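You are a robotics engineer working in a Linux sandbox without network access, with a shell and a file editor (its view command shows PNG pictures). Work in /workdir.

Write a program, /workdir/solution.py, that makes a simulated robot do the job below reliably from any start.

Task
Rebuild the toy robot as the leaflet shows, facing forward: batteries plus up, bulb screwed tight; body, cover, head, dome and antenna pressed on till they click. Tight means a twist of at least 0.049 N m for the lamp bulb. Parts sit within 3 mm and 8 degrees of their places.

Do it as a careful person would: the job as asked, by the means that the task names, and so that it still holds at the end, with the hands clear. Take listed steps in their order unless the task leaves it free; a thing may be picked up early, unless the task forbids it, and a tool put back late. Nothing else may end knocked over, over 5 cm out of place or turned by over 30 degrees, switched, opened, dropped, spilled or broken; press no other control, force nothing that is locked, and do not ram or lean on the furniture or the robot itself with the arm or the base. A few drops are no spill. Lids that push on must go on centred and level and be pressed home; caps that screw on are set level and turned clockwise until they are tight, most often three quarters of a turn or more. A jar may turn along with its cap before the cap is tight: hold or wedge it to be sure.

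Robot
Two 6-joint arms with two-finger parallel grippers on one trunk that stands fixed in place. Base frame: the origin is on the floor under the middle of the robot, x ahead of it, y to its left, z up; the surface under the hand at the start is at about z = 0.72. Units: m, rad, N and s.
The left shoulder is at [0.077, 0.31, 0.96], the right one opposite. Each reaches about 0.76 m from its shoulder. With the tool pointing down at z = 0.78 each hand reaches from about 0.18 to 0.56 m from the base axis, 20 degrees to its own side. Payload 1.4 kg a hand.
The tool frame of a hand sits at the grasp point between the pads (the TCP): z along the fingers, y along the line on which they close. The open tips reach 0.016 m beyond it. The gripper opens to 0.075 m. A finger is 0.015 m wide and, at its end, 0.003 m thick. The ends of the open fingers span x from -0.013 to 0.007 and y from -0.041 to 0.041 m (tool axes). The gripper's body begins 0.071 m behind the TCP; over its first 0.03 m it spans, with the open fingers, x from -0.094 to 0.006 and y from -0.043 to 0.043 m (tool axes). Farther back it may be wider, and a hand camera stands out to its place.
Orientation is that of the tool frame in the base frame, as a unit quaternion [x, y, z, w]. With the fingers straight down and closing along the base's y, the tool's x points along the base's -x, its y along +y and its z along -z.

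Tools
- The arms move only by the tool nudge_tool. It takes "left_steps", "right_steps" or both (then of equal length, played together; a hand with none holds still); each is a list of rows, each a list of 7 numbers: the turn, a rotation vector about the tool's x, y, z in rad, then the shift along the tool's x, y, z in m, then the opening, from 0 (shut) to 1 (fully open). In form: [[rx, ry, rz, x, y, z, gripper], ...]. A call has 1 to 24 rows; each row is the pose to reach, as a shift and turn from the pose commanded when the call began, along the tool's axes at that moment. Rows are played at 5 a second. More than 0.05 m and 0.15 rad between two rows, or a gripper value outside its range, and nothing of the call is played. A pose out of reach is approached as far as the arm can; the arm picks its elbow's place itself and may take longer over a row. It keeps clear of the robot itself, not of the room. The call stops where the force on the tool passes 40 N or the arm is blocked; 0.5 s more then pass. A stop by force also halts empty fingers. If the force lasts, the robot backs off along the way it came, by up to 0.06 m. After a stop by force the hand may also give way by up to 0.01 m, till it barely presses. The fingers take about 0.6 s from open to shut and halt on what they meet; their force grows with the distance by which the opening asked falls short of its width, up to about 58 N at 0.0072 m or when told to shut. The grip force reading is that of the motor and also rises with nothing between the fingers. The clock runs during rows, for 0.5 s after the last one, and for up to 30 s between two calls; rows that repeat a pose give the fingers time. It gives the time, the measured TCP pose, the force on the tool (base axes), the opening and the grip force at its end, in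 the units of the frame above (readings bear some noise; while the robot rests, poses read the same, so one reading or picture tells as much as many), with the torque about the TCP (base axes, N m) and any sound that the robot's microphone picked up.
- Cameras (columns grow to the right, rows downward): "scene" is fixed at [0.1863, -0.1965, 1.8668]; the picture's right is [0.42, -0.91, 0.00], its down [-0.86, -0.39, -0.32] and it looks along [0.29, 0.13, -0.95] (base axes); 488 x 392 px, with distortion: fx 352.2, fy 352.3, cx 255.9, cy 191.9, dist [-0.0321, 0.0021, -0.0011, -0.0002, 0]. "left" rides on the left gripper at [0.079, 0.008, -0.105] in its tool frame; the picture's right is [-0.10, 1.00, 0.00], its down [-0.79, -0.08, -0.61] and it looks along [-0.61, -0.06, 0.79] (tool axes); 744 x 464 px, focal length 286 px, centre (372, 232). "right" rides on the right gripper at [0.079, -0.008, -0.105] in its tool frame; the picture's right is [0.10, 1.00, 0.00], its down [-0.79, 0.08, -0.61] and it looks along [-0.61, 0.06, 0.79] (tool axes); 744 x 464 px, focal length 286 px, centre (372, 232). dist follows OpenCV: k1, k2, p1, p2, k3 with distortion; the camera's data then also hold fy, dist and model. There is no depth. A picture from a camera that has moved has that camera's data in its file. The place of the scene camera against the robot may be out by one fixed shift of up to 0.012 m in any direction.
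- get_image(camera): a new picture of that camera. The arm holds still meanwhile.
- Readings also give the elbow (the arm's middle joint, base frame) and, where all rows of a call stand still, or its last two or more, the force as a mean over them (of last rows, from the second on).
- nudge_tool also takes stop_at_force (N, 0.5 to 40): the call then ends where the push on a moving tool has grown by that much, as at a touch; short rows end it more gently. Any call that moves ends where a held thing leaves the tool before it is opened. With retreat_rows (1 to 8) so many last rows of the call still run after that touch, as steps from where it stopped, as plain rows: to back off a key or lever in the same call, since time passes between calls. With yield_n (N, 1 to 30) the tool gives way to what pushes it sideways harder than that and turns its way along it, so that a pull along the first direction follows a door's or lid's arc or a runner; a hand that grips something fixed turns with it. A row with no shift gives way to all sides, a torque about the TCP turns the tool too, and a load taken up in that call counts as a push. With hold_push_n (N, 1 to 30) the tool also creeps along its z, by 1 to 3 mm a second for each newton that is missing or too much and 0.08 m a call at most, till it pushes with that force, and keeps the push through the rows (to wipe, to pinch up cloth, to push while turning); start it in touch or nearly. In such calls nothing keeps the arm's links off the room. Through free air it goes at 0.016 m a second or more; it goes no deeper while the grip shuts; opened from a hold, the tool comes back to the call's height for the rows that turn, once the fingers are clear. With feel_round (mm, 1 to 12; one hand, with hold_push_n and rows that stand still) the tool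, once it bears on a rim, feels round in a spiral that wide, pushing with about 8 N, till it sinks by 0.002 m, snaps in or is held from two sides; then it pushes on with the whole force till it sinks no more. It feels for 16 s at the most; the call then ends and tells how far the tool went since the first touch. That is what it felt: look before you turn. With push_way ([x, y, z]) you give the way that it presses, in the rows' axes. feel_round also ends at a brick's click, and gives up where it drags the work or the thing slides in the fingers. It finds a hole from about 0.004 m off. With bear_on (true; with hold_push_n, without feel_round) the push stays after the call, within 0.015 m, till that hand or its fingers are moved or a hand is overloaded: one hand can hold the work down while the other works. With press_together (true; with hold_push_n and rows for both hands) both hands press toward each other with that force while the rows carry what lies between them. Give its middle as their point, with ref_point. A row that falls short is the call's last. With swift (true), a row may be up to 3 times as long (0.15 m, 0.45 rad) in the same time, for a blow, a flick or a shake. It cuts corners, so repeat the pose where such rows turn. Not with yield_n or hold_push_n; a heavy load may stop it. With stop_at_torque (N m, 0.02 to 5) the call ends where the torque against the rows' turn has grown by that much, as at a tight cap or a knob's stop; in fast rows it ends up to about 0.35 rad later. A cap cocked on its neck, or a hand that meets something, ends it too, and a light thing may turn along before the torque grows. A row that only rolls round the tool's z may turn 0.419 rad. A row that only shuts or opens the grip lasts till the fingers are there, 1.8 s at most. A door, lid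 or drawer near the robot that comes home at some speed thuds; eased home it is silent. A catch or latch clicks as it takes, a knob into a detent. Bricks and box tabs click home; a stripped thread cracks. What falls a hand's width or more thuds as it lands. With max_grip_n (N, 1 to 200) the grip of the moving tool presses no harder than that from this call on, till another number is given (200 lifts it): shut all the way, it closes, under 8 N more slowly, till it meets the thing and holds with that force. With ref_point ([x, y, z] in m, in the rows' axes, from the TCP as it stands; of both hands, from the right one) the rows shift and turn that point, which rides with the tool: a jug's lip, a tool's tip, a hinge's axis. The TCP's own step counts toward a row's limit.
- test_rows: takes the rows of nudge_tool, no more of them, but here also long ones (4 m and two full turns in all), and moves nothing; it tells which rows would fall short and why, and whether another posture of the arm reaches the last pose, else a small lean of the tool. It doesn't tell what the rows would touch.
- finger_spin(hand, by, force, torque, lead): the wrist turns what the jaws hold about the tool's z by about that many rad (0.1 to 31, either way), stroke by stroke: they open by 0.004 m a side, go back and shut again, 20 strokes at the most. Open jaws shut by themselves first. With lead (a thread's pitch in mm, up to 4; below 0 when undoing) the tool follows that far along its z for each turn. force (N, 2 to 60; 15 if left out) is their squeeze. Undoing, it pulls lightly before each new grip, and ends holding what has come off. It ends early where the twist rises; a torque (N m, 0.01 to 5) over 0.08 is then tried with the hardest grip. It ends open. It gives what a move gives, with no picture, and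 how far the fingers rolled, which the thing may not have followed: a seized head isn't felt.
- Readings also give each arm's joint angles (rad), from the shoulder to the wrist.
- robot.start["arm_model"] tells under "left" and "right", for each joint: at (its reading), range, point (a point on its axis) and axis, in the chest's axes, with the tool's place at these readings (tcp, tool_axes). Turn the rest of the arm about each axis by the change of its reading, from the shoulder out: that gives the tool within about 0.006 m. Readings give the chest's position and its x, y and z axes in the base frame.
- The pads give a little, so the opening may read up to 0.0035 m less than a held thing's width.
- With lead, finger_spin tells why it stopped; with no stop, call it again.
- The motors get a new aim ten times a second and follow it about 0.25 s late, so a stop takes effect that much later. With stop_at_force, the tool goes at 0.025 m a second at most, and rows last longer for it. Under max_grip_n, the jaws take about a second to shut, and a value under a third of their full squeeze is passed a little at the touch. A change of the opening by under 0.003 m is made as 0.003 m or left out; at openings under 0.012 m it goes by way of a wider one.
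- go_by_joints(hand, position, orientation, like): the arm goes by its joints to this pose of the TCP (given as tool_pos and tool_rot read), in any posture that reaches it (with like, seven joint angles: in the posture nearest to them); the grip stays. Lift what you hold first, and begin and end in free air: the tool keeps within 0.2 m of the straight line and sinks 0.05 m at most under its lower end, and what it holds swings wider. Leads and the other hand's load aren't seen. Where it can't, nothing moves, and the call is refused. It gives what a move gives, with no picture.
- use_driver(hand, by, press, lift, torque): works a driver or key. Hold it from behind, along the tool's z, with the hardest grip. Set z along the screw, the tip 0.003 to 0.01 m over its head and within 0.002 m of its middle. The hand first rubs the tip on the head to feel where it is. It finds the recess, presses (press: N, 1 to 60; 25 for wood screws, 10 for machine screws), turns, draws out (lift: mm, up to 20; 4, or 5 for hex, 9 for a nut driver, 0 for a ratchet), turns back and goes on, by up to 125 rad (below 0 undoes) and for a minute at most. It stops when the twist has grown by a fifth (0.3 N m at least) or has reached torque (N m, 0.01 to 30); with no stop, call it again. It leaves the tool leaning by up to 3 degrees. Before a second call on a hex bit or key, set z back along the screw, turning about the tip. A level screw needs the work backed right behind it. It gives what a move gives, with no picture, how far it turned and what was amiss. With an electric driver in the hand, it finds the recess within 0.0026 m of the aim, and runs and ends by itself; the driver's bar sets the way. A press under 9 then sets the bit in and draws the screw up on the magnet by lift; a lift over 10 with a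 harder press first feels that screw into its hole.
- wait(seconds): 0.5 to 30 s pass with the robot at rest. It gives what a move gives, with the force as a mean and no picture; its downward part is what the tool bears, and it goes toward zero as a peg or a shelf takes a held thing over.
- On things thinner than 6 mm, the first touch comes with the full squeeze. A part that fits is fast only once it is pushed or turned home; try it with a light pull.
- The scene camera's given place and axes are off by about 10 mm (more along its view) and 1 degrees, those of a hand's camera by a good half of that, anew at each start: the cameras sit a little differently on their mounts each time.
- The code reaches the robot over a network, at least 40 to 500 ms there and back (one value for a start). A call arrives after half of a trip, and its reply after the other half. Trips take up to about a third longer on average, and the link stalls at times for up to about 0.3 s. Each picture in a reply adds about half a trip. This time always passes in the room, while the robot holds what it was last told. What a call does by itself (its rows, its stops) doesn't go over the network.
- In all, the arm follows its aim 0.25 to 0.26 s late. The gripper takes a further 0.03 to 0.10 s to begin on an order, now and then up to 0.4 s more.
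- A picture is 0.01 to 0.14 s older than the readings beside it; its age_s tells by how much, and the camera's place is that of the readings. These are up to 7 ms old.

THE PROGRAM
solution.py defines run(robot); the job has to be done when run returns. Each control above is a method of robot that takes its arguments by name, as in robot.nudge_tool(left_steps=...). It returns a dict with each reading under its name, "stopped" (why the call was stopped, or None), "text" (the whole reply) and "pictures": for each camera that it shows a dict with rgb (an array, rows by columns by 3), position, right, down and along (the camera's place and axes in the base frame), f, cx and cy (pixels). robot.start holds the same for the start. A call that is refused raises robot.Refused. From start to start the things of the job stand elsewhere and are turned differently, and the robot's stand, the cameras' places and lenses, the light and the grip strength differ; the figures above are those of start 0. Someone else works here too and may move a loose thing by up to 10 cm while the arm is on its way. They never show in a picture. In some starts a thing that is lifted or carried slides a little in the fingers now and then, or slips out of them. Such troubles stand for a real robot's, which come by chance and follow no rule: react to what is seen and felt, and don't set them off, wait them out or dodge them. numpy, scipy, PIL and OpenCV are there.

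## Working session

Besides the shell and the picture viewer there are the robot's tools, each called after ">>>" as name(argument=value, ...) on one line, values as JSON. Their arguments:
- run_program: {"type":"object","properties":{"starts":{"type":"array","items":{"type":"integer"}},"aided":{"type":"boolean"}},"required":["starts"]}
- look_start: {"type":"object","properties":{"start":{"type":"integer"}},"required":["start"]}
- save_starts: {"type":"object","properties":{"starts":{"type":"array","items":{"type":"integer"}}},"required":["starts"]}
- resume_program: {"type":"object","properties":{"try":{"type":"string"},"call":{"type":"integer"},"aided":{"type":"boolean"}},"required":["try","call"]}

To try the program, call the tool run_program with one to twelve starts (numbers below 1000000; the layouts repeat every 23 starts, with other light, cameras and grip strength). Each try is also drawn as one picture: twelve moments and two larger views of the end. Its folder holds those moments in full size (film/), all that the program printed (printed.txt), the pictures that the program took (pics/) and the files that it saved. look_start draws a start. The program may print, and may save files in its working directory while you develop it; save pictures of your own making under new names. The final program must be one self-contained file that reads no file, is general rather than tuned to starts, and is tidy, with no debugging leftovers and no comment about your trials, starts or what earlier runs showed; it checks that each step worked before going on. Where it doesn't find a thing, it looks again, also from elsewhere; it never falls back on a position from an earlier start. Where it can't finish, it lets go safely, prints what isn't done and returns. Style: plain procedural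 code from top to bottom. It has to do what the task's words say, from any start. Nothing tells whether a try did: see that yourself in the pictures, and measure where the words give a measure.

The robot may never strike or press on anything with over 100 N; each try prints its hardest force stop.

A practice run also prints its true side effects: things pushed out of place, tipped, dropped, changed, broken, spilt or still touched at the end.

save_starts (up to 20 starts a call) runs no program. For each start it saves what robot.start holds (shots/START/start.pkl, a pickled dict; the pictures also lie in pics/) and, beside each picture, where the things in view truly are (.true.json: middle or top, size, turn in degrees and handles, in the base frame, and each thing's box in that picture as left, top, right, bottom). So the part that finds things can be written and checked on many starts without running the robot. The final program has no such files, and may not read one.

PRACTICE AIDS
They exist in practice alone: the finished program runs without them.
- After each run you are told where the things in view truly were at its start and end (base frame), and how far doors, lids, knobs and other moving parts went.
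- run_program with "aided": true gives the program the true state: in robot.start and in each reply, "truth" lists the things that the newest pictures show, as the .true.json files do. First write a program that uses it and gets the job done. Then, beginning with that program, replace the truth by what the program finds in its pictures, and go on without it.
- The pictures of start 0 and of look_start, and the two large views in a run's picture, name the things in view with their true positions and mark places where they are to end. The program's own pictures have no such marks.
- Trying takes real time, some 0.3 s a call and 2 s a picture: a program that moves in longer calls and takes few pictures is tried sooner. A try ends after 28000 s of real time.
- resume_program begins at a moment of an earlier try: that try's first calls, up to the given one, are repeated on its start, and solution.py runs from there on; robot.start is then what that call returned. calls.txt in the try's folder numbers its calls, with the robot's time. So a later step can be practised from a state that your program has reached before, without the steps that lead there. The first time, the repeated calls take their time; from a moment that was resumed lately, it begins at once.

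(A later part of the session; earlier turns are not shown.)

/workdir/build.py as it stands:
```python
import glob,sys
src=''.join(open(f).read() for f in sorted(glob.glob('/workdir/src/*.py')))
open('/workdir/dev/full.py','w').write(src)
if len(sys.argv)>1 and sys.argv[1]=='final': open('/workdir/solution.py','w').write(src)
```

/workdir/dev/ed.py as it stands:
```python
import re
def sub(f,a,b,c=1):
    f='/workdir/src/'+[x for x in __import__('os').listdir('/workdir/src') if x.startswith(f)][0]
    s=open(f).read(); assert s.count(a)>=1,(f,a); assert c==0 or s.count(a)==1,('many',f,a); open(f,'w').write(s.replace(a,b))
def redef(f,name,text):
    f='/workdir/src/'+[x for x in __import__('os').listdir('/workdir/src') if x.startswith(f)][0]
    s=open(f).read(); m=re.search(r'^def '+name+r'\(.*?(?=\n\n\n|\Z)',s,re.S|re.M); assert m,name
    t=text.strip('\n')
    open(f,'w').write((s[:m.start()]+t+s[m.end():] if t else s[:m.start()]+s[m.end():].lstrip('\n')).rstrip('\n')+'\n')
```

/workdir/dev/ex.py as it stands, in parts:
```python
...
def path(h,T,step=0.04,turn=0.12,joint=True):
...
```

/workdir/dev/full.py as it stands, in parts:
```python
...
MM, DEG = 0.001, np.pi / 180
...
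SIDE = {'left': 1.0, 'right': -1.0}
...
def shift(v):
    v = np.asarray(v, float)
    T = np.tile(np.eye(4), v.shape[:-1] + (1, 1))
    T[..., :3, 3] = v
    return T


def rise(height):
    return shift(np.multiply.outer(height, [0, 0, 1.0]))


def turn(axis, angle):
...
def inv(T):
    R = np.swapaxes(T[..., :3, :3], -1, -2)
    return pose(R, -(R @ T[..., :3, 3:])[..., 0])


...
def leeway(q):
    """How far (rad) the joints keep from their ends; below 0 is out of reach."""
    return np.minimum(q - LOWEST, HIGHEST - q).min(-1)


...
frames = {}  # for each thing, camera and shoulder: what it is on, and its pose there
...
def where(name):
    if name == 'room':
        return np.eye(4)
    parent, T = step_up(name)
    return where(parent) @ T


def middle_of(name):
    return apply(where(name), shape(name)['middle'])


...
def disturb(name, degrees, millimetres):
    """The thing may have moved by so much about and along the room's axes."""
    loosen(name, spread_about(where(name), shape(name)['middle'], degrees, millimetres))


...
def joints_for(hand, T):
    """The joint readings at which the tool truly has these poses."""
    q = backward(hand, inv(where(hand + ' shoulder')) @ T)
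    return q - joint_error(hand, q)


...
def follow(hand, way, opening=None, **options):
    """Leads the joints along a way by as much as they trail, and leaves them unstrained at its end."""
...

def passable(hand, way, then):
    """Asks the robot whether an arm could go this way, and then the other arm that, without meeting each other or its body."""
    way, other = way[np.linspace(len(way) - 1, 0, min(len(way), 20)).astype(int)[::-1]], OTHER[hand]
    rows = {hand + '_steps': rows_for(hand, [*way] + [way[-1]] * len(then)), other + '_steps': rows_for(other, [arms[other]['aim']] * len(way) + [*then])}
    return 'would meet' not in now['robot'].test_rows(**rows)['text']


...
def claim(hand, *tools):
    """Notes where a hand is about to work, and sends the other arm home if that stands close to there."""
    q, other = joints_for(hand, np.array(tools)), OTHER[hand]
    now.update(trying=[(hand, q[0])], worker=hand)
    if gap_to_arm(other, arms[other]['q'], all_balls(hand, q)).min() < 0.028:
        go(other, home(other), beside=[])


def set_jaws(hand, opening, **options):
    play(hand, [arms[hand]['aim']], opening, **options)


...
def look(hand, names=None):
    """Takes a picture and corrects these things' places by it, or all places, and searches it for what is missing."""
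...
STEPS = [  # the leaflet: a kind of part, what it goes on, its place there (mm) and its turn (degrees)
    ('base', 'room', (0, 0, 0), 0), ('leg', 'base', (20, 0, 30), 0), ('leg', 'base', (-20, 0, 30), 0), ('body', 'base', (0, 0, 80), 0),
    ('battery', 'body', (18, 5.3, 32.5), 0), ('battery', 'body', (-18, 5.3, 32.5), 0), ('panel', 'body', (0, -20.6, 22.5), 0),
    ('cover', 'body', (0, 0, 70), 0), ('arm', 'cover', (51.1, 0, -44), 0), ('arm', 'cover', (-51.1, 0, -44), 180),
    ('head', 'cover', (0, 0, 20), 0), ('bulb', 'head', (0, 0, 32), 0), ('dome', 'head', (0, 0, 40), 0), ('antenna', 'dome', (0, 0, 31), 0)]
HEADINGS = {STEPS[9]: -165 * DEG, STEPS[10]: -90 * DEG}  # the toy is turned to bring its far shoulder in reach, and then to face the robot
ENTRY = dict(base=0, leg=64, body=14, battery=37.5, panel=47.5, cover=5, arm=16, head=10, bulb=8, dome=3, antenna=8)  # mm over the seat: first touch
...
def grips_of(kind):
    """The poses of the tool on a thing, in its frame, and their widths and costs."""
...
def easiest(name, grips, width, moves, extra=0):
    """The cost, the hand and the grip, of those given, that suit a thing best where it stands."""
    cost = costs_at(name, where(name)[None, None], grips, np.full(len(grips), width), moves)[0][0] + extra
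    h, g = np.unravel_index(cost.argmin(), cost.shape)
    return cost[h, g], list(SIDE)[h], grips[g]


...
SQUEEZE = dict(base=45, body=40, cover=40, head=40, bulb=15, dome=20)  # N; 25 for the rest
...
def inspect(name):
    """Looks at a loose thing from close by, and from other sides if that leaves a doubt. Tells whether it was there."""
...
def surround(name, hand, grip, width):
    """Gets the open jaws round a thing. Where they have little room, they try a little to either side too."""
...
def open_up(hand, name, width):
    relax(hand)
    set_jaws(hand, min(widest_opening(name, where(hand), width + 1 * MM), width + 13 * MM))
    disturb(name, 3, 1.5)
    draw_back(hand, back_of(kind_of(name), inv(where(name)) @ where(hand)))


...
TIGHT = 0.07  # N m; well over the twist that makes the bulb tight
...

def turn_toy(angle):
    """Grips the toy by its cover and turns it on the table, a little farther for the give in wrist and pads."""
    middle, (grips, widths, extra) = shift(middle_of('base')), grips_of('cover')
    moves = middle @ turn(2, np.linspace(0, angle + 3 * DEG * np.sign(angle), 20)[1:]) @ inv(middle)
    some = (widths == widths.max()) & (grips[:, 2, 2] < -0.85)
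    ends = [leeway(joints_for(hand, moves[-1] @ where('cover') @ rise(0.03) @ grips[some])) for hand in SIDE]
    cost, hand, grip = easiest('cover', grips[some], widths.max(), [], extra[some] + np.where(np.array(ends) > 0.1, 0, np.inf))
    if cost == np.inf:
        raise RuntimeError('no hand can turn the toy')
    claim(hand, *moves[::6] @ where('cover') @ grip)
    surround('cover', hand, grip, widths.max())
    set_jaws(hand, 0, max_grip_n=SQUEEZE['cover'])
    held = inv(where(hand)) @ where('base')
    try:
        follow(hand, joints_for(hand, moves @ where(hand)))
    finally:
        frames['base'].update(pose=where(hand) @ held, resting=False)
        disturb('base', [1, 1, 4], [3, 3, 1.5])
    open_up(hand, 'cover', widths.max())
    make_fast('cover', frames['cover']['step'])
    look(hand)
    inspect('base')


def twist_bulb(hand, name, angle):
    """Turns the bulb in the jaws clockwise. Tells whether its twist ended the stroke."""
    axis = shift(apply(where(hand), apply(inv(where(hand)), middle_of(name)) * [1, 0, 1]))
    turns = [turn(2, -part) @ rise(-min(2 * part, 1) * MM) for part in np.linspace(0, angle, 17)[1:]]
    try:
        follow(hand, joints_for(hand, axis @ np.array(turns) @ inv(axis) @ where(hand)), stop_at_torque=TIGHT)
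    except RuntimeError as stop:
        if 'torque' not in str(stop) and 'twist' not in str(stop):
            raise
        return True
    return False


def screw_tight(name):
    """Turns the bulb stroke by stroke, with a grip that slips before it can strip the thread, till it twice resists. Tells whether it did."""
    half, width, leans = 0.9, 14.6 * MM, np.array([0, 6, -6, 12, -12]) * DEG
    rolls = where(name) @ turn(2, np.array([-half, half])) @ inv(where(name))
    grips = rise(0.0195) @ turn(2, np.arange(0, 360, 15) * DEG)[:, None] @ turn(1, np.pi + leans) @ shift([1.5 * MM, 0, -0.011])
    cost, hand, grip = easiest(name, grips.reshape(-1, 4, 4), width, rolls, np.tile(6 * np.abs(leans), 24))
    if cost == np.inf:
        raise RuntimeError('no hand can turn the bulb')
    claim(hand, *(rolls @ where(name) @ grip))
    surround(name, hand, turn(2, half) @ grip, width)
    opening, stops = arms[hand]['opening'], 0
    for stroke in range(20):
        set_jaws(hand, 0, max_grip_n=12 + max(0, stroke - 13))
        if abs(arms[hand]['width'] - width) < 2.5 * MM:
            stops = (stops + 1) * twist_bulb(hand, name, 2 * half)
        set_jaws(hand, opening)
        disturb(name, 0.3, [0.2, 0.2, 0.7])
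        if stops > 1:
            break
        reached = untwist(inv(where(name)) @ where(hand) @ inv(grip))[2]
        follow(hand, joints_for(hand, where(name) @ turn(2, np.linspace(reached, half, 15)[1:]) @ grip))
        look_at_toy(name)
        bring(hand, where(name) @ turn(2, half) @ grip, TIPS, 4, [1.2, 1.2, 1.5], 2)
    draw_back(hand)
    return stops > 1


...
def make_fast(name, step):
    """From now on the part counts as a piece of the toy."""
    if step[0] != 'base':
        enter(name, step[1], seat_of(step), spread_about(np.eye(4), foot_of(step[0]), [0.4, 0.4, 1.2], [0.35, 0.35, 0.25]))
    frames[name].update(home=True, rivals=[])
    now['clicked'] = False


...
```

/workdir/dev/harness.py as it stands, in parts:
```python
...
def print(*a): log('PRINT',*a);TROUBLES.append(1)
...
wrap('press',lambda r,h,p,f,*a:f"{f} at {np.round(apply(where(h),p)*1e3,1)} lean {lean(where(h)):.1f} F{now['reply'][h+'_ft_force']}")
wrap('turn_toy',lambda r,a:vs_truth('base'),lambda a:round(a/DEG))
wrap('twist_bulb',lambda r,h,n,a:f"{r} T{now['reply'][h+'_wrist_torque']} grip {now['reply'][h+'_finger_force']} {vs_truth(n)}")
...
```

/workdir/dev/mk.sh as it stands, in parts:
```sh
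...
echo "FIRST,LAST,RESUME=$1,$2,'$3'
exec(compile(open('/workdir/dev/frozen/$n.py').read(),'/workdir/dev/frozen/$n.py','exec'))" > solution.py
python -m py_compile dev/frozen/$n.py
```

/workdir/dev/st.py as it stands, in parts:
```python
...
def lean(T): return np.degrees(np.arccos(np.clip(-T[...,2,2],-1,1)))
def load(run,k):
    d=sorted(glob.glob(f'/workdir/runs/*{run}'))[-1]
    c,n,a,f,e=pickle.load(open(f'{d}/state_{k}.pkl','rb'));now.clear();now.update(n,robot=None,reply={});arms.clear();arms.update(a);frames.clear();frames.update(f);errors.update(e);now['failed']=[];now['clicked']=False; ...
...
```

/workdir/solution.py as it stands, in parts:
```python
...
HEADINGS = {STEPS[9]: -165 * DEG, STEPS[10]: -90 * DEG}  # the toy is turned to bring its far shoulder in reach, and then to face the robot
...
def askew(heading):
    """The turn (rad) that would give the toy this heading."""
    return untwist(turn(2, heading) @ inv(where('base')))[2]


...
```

View /workdir/tmp/m.png

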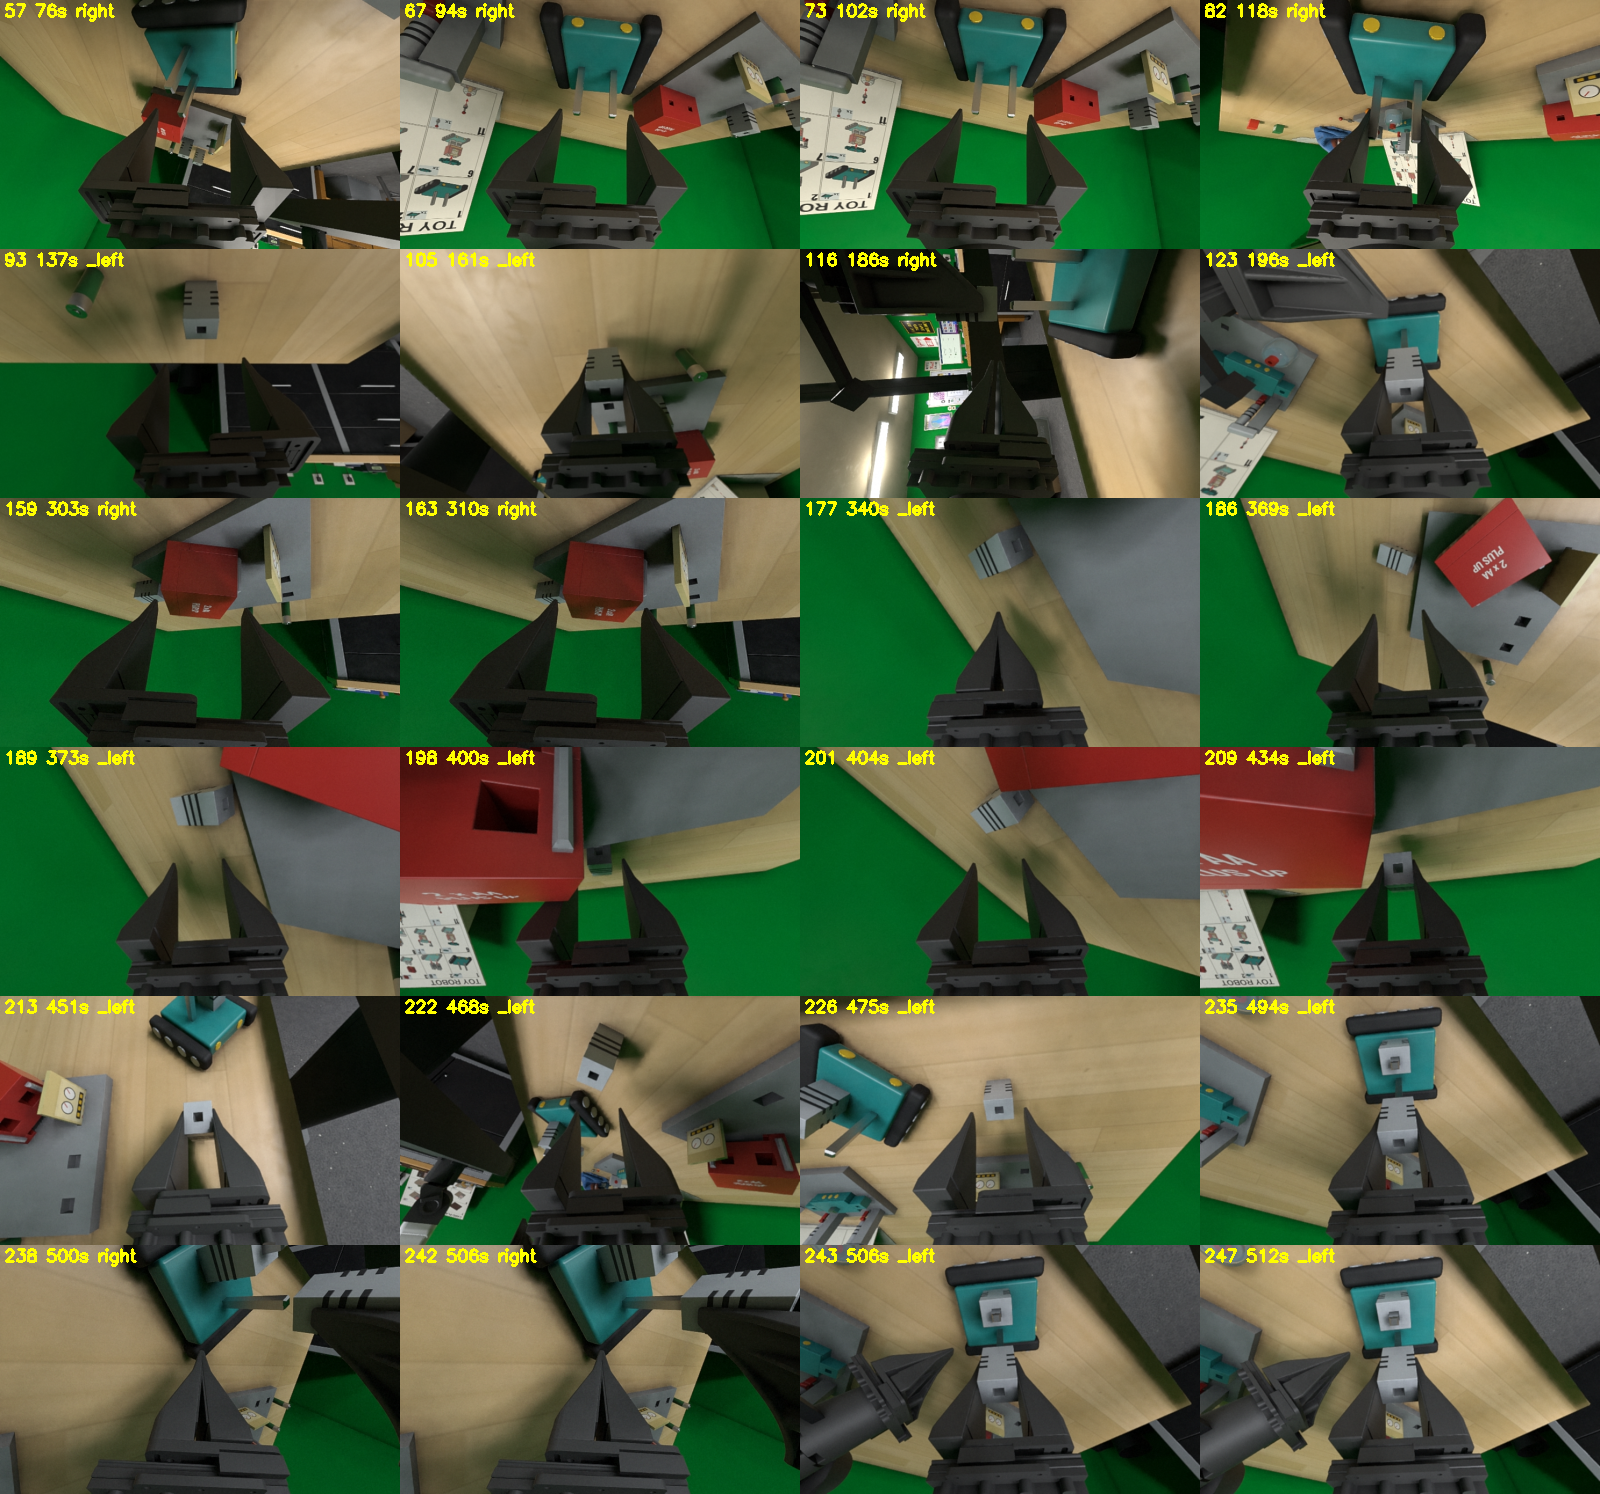

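```bash
cd /workdir; export OMP_NUM_THREADS=1 OPENBLAS_NUM_THREADS=1
python - <<'E'
import sys;sys.path.insert(0,'/workdir/dev')
from ed import *
sub('f','''def passable(hand, way, then):''','''def swing(hand, tools, **options):
    """Moves the tool through a row of poses, as far along it as the joints reach."""
    way = joints_for(hand, tools)
    follow(hand, way[:np.argmax(np.r_[1, leeway(way[1:]), -1] < 0)], **options)


def passable(hand, way, then):''')
sub('i','''        follow(hand, joints_for(hand, axis @ np.array(turns) @ inv(axis) @ where(hand)), stop_at_torque=TIGHT)''','''        swing(hand, axis @ np.array(turns) @ inv(axis) @ where(hand), stop_at_torque=TIGHT)''')
sub('i','''            stops = (stops + 1) * twist_bulb(hand, name, 2 * half)''','''            stops += twist_bulb(hand, name, 2 * half)''')
sub('i','''        follow(hand, joints_for(hand, where(name) @ turn(2, np.linspace(reached, half, 15)[1:]) @ grip))''','''        swing(hand, where(name) @ turn(2, np.linspace(reached, half, 15)[1:]) @ grip)''')
redef('i','turn_toy','''def turn_toy(angle):
    """Grips the toy by its cover, or its head once that is on, and turns it on the table, a little farther for the give in wrist and pads."""
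    name = 'head' if frames.get('head', {}).get('home') else 'cover'
    middle, (grips, widths, extra) = shift(middle_of('base')), grips_of(name)
    moves = middle @ turn(2, np.linspace(0, angle + 3 * DEG * np.sign(angle), 20)[1:]) @ inv(middle)
    some = (widths == widths[0]) & (grips[:, 2, 2] < -0.85)
    ends = [leeway(joints_for(hand, moves[-1] @ where(name) @ rise(0.03) @ grips[some])) for hand in SIDE]
    cost, hand, grip = easiest(name, grips[some], widths[0], [], extra[some] + np.where(np.array(ends) > 0.1, 0, np.inf))
    if cost == np.inf:
        raise RuntimeError('no hand can turn the toy')
    claim(hand, *moves[::6] @ where(name) @ grip)
    surround(name, hand, grip, widths[0])
    set_jaws(hand, 0, max_grip_n=SQUEEZE[name])
    held = inv(where(hand)) @ where('base')
    try:
        swing(hand, moves @ where(hand))
    finally:
        frames['base'].update(pose=where(hand) @ held, resting=False)
        disturb('base', [1, 1, 4], [3, 3, 1.5])
    open_up(hand, name, widths[0])
    make_fast(name, frames[name]['step'])
    look(hand)
    inspect('base')
''')
sub('h','''HEADINGS = {STEPS[9]: -165 * DEG, STEPS[10]: -90 * DEG}  # the toy is turned to bring its far shoulder in reach, and then to face the robot''','''HEADINGS = {STEPS[9]: -165 * DEG, STEPS[10]: -90 * DEG, STEPS[12]: -90 * DEG}  # to bring the far shoulder in reach, then to face the robot''')
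E
python build.py; cat dev/mk.sh; cat dev/harness.py | head -120
```

```text
# usage: mk.sh FIRST LAST [state file]   -> dev solution.py (frozen copy of the code)
cd /workdir; python build.py; n=$(date +%H%M%S); mkdir -p dev/frozen; cat dev/full.py dev/tools.py dev/harness.py $EXTRA > dev/frozen/$n.py
echo "FIRST,LAST,RESUME=$1,$2,'$3'
exec(compile(open('/workdir/dev/frozen/$n.py').read(),'/workdir/dev/frozen/$n.py','exec'))" > solution.py
python -m py_compile dev/frozen/$n.py
"""dev harness: logging, checkpoints, overlays.  exec'd after full.py and tools.py.  FIRST/LAST step, RESUME=(folder, step) set before."""
import traceback,builtins,resource
LOG=open('log.txt','w',buffering=1);REC=[];CALLS=[0];TRUTH={};LASTPIC={};DEPTH=[0]
def log(*a): builtins.print(f"[{CALLS[0]} {now['reply'].get('t',0):.0f}s]"+' '*DEPTH[0],*a,file=LOG)
TROUBLES=[]
def print(*a): log('PRINT',*a);TROUBLES.append(1)
def fm(v): return '['+' '.join('%.1f'%x for x in np.r_[np.array(v[:3])/DEG,np.array(v[3:])/MM])+']'
def lean(T): return np.degrees(np.arccos(np.clip(-T[2,2],-1,1)))
class Proxy:
    def __init__(s,robot): s.robot=robot;s.Refused=robot.Refused;s.start=robot.start
    def __getattr__(s,n):
        def f(**k):
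            before={h:(arms[h]['aim'].copy(),arms[h]['q'].copy(),arms[h]['bias'].copy()) for h in arms}
            try: r=getattr(s.robot,n)(**k)
            except s.Refused as e: log('REFUSED',n,e);raise
            CALLS[0]+=1
            if n=='get_image':
                LASTPIC[k['camera']]=r['pictures'][k['camera']]['rgb']
                TRUTH['now']=truth_list(r.get('truth'))
            REC.append((CALLS[0],n,k,{a:b for a,b in r.items() if a not in('pictures','text')},before,WHO[-1]))
            keys=('t:','left_','right_','chest','left joints','right joints')
            extra=[l for l in r['text'].split('\n') if l.strip() and not l.startswith(keys)]
            if extra and n!='get_image': log('TEXT',n,' / '.join(extra)[:400])
            return r
        return f
WHO=[''];CUR=[None]
def wrap(fname,after=None,before=None):
    f=globals()[fname]
    def g(*a,**k):
        if before: log(fname,before(*a,**k))
        WHO.append(fname);DEPTH[0]+=bool(before)
        try: r=f(*a,**k)
        finally: WHO.pop();DEPTH[0]-=bool(before)
        if after: log(fname+':',after(r,*a,**k))
        return r
    globals()[fname]=g
def vs_truth(n):
    c=[t for t in TRUTH.get('now',[]) if t[0]==kind_of(n)]
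    if not c or n not in frames: return ''
    t=min(c,key=lambda t:np.linalg.norm(t[1]-middle_of(n)));y,tl=yaw_tilt(where(n))
    return f"est {np.round(middle_of(n)*1e3).astype(int).tolist()} y{y:.0f} t{tl:.0f} true {np.round(t[1]*1e3).astype(int).tolist()} y{t[2]:.0f} t{t[3]:.0f}"
_take_view=take_view;LASTVIEW={}
def take_view(h):
    v=_take_view(h);LASTVIEW[h]=dict(f=v['f'],centre=v['centre'],size=v['size'],call=CALLS[0]);v['scores']={};return v
SNAP={}
def snap(r,h,names=None):
    SNAP[LASTVIEW[h]['call']]=(h,LASTVIEW[h],{n:where(n) for n in known()+['left','right','left camera','right camera']},{x:arms[x]['width'] for x in SIDE},r)
    return f"{h[0]} "+' '.join(f'{n}={v:.2f}' for n,v in r.items() if v)
wrap('look',snap)
_sight=sight
def sight(v,h,n):
    r=_sight(v,h,n);v['scores'][n]=r or 0;return r
_sight_part=sight_part
def sight_part(n,views,*a):
    r=_sight_part(n,views,*a)
    log('look:',' | '.join(snap(v['scores'],h) for h,v in views.items()));return r
_try_poses=try_poses
def try_poses(n,views,poses):
    T=frames[n]['pose'];_try_poses(n,views,poses);c=shift(shape(n)['middle'])
    if frames[n]['pose'] is not T: log('try_poses',n,len(poses),'moved',fm(untwist(inv(T@c)@frames[n]['pose']@c)))
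wrap('adopt',lambda r,v,h,n,f,*a:f"{n} q{quality(f):.2f} rivals {len(frames[n]['rivals'])} {vs_truth(n)}")
wrap('inspect',lambda r,n:f"{n} {r} doubt {doubt_of(n)*1e3:.1f} rivals {len(frames[n].get('rivals') or [])} {vs_truth(n)}",lambda n:n)
wrap('plan',lambda r,n,*a:r and f"{n} cost {r['cost']:.1f} {r['hand']} w{r['width']*1e3:.0f} lean {lean(where(n)@r['turn']@r['grip']):.0f}>{lean(r['target']@r['grip']):.0f} last {r['last']} to {np.round(r['target'][:3,3],3)} pad {np.round(r['grip'][:3,3]*1e3)}")
wrap('take_hold',lambda r,n,h,g,w:f"width {arms[h]['width']*1e3:.1f}/{w*1e3:.1f} force {now['reply'][h+'_finger_force']} off {fm(untwist(frames[n]['pose']@g))}",lambda n,*a:n)
_check_hold=check_hold
def check_hold(n):
    T=frames[n]['pose'];r=_check_hold(n);log('check_hold',n,'%.2f'%r,'moved',fm(untwist(shift(-TIPS)@frames[n]['pose']@inv(T)@shift(TIPS))),'w%.1f'%(arms[frames[n]['on']]['width']*1e3),vs_truth(n));return r
wrap('glide',lambda r,h,T,*a,**k:fm(miss_of(h,T,TIPS))+f" F{now['reply'][h+'_ft_force']}")
_bring=bring
def bring(h,T,p,*a):
    m=miss_of(h,T,p);n=CALLS[0];WHO.append('bring');DEPTH[0]+=1
    try: _bring(h,T,p,*a)
    finally: WHO.pop();DEPTH[0]-=1
    if CALLS[0]>n: log('bring',CALLS[0]-n,fm(m),'>',fm(miss_of(h,T,p)))
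wrap('inch')
wrap('go');wrap('aim_camera',lambda r,h,p,*a,**k:f"{h} dist {np.linalg.norm(where(h+' camera')[:3,3]-p.mean(0)):.3f} tilt {np.degrees(np.arccos(unit(where(h+' camera')[:3,3]-p.mean(0))[2])):.0f}")
wrap('look_at_toy',lambda r,n,*a:f"off {fm(off_seat(n,CUR[0]))} s{r:.2f} doubt {doubt_of(n,CUR[0][1])*1e3:.2f}")
wrap('dip',lambda r,h,p,d:f"{d*1e3:.1f} z {apply(where(h),p)[2]*1e3:.1f} F{now['reply'][h+'_ft_force']}")
wrap('press',lambda r,h,p,f,*a:f"{f} at {np.round(apply(where(h),p)*1e3,1)} lean {lean(where(h)):.1f} F{now['reply'][h+'_ft_force']}")
wrap('turn_toy',lambda r,a:vs_truth('base'),lambda a:round(a/DEG))
wrap('twist_bulb',lambda r,h,n,a:f"{r} T{now['reply'][h+'_wrist_torque']} grip {now['reply'][h+'_finger_force']} {vs_truth(n)}")
for _n in ('put_down','put_in','let_go','put_back'): wrap(_n,lambda r,n,*a:vs_truth(n),lambda n,*a:n)
for _n in ('survey','recover','review','press_on_top','press_by_grip','stand_clear'): wrap(_n,None,lambda *a:'')
for _n in ('lead_in','lower_in','screw_tight','finish','make_way','locate'): wrap(_n,lambda r,*a:r,lambda *a:'')
wrap('way_out',lambda r,n,s:r and f"{n} -> {r[0]} "+(f"{r[1]['hand']} w{r[1]['width']*1e3:.0f} way {np.round(r[1]['way'],2)} travel {r[1]['travel']*1e3:.0f} cost {r[1]['cost']:.1f}" if r[1] else 'aside'))
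wrap('shove',lambda r,n,**a:vs_truth(n),lambda n,**a:n+' '+vs_truth(n))
wrap('push_along',lambda r,h,g,w,*a:fm(miss_of(h,g,TIPS_END))+f" F{now['reply'][h+'_ft_force']}")
def save(tag):
    pickle.dump((CALLS[0],{k:v for k,v in now.items() if k not in('robot','reply')},arms,frames,errors),open(f'state_{tag}.pkl','wb'))
def restore(robot,path):
    CALLS[0],n,a,f,e=pickle.load(open(path,'rb'));now.clear();now.update(n,robot=robot,reply=robot.start);arms.update(a);frames.clear();frames.update(f);errors.update(e)
    for k in dict(trying=[],failed=[]): now.setdefault(k,[])
    for fr in frames.values():
        for k,v in dict(fumbles=0,resting=False,rivals=[],home='step' in fr).items(): fr.setdefault(k,v)
    for h in SIDE: arms[h].setdefault('drag',np.zeros((2,6)));arms[h].setdefault('trail',[]);now['clicked']=False;now.setdefault('worker','left')
class Enough(Exception): pass
_do_step=do_step;SUMMARY=[]
def do_step(step,*a):
    i=STEPS.index(step);CUR[0]=step
    if i<FIRST: return True
    if i>LAST: raise Enough
    save(i);log('======== STEP',i,step);c=CALLS[0];t=now['reply']['t'] if 't' in now['reply'] else 0
    r=_do_step(step,*a);SUMMARY.append(f"{step[0][:3]}{'' if r else '!'}{CALLS[0]-c}{'*'*len(TROUBLES)}");TROUBLES.clear();save(i+1)
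    return r
_run=run
def run(robot):
    global begin,calibrate_camera,survey
    try:
        if RESUME:
            keep=survey
            def once(): globals()['survey']=keep
            begin=lambda r:restore(r,RESUME.replace('*',os.getcwd().split('start')[-1]));calibrate_camera=lambda h:None;survey=once
        _run(Proxy(robot))
    except Enough: pass
    except Exception: log(traceback.format_exc());builtins.print(traceback.format_exc()[-300:])
    finally:
        pickle.dump((REC,SNAP),open('rec.pkl','wb'))
        builtins.print(*SUMMARY,'cpu%.0f'%time.process_time(),'mem%d'%(resource.getrusage(0).ru_maxrss/1e3))
```

```bash
cd /workdir; export OMP_NUM_THREADS=1 OPENBLAS_NUM_THREADS=1
cat > dev/t_turn.py <<'E'
exec(open('/workdir/dev/st.py').read())
for run in ('026_start85','026_start76','026_start77','024_start59','026_start87'):
    load(run,12);name='head';out=[]
    for angle in (-10*DEG,10*DEG):
        middle,(grips,widths,extra)=shift(middle_of('base')),grips_of(name)
        moves=middle@turn(2,np.linspace(0,angle+3*DEG*np.sign(angle),20)[1:])@inv(middle)
        some=(widths==widths[0])&(grips[:,2,2]<-0.85)
        ends=[leeway(joints_for(hand,moves[-1]@where(name)@rise(0.03)@grips[some])) for hand in SIDE]
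        cost,hand,grip=easiest(name,grips[some],widths[0],[],extra[some]+np.where(np.array(ends)>0.1,0,np.inf))
        out.append((round(float(cost),2),hand,round(lean(where(name)@grip)),widths[0],round(askew(-90*DEG)/DEG,1)))
    print(run,out, grips_of('cover')[1][0])
E
python dev/t_turn.py
cat > dev/extra.py <<'E'

_s=int(os.getcwd().split('start')[-1])
if _s%3: HEADINGS[STEPS[10]]=(-99 if _s%3==1 else -80)*DEG
E
cp solution.py dev/solution_031.py; EXTRA=dev/extra.py bash dev/mk.sh 0 13; cat solution.py
```

```text
026_start85 [(0.02, 'right', 7, np.float64(0.044), np.float64(0.5)), (0.02, 'right', 7, np.float64(0.044), np.float64(0.5))] 0.0524
026_start76 [(0.02, 'right', 7, np.float64(0.044), np.float64(1.0)), (0.02, 'right', 7, np.float64(0.044), np.float64(1.0))] 0.0524
026_start77 [(0.02, 'right', 8, np.float64(0.044), np.float64(1.5)), (0.02, 'right', 8, np.float64(0.044), np.float64(1.5))] 0.0524
024_start59 [(0.02, 'right', 8, np.float64(0.044), np.float64(4.3)), (0.02, 'right', 8, np.float64(0.044), np.float64(4.3))] 0.0524
026_start87 [(0.02, 'right', 7, np.float64(0.044), np.float64(0.4)), (0.02, 'right', 7, np.float64(0.044), np.float64(0.4))] 0.0524
FIRST,LAST,RESUME=0,13,''
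exec(compile(open('/workdir/dev/frozen/043745.py').read(),'/workdir/dev/frozen/043745.py','exec'))
```

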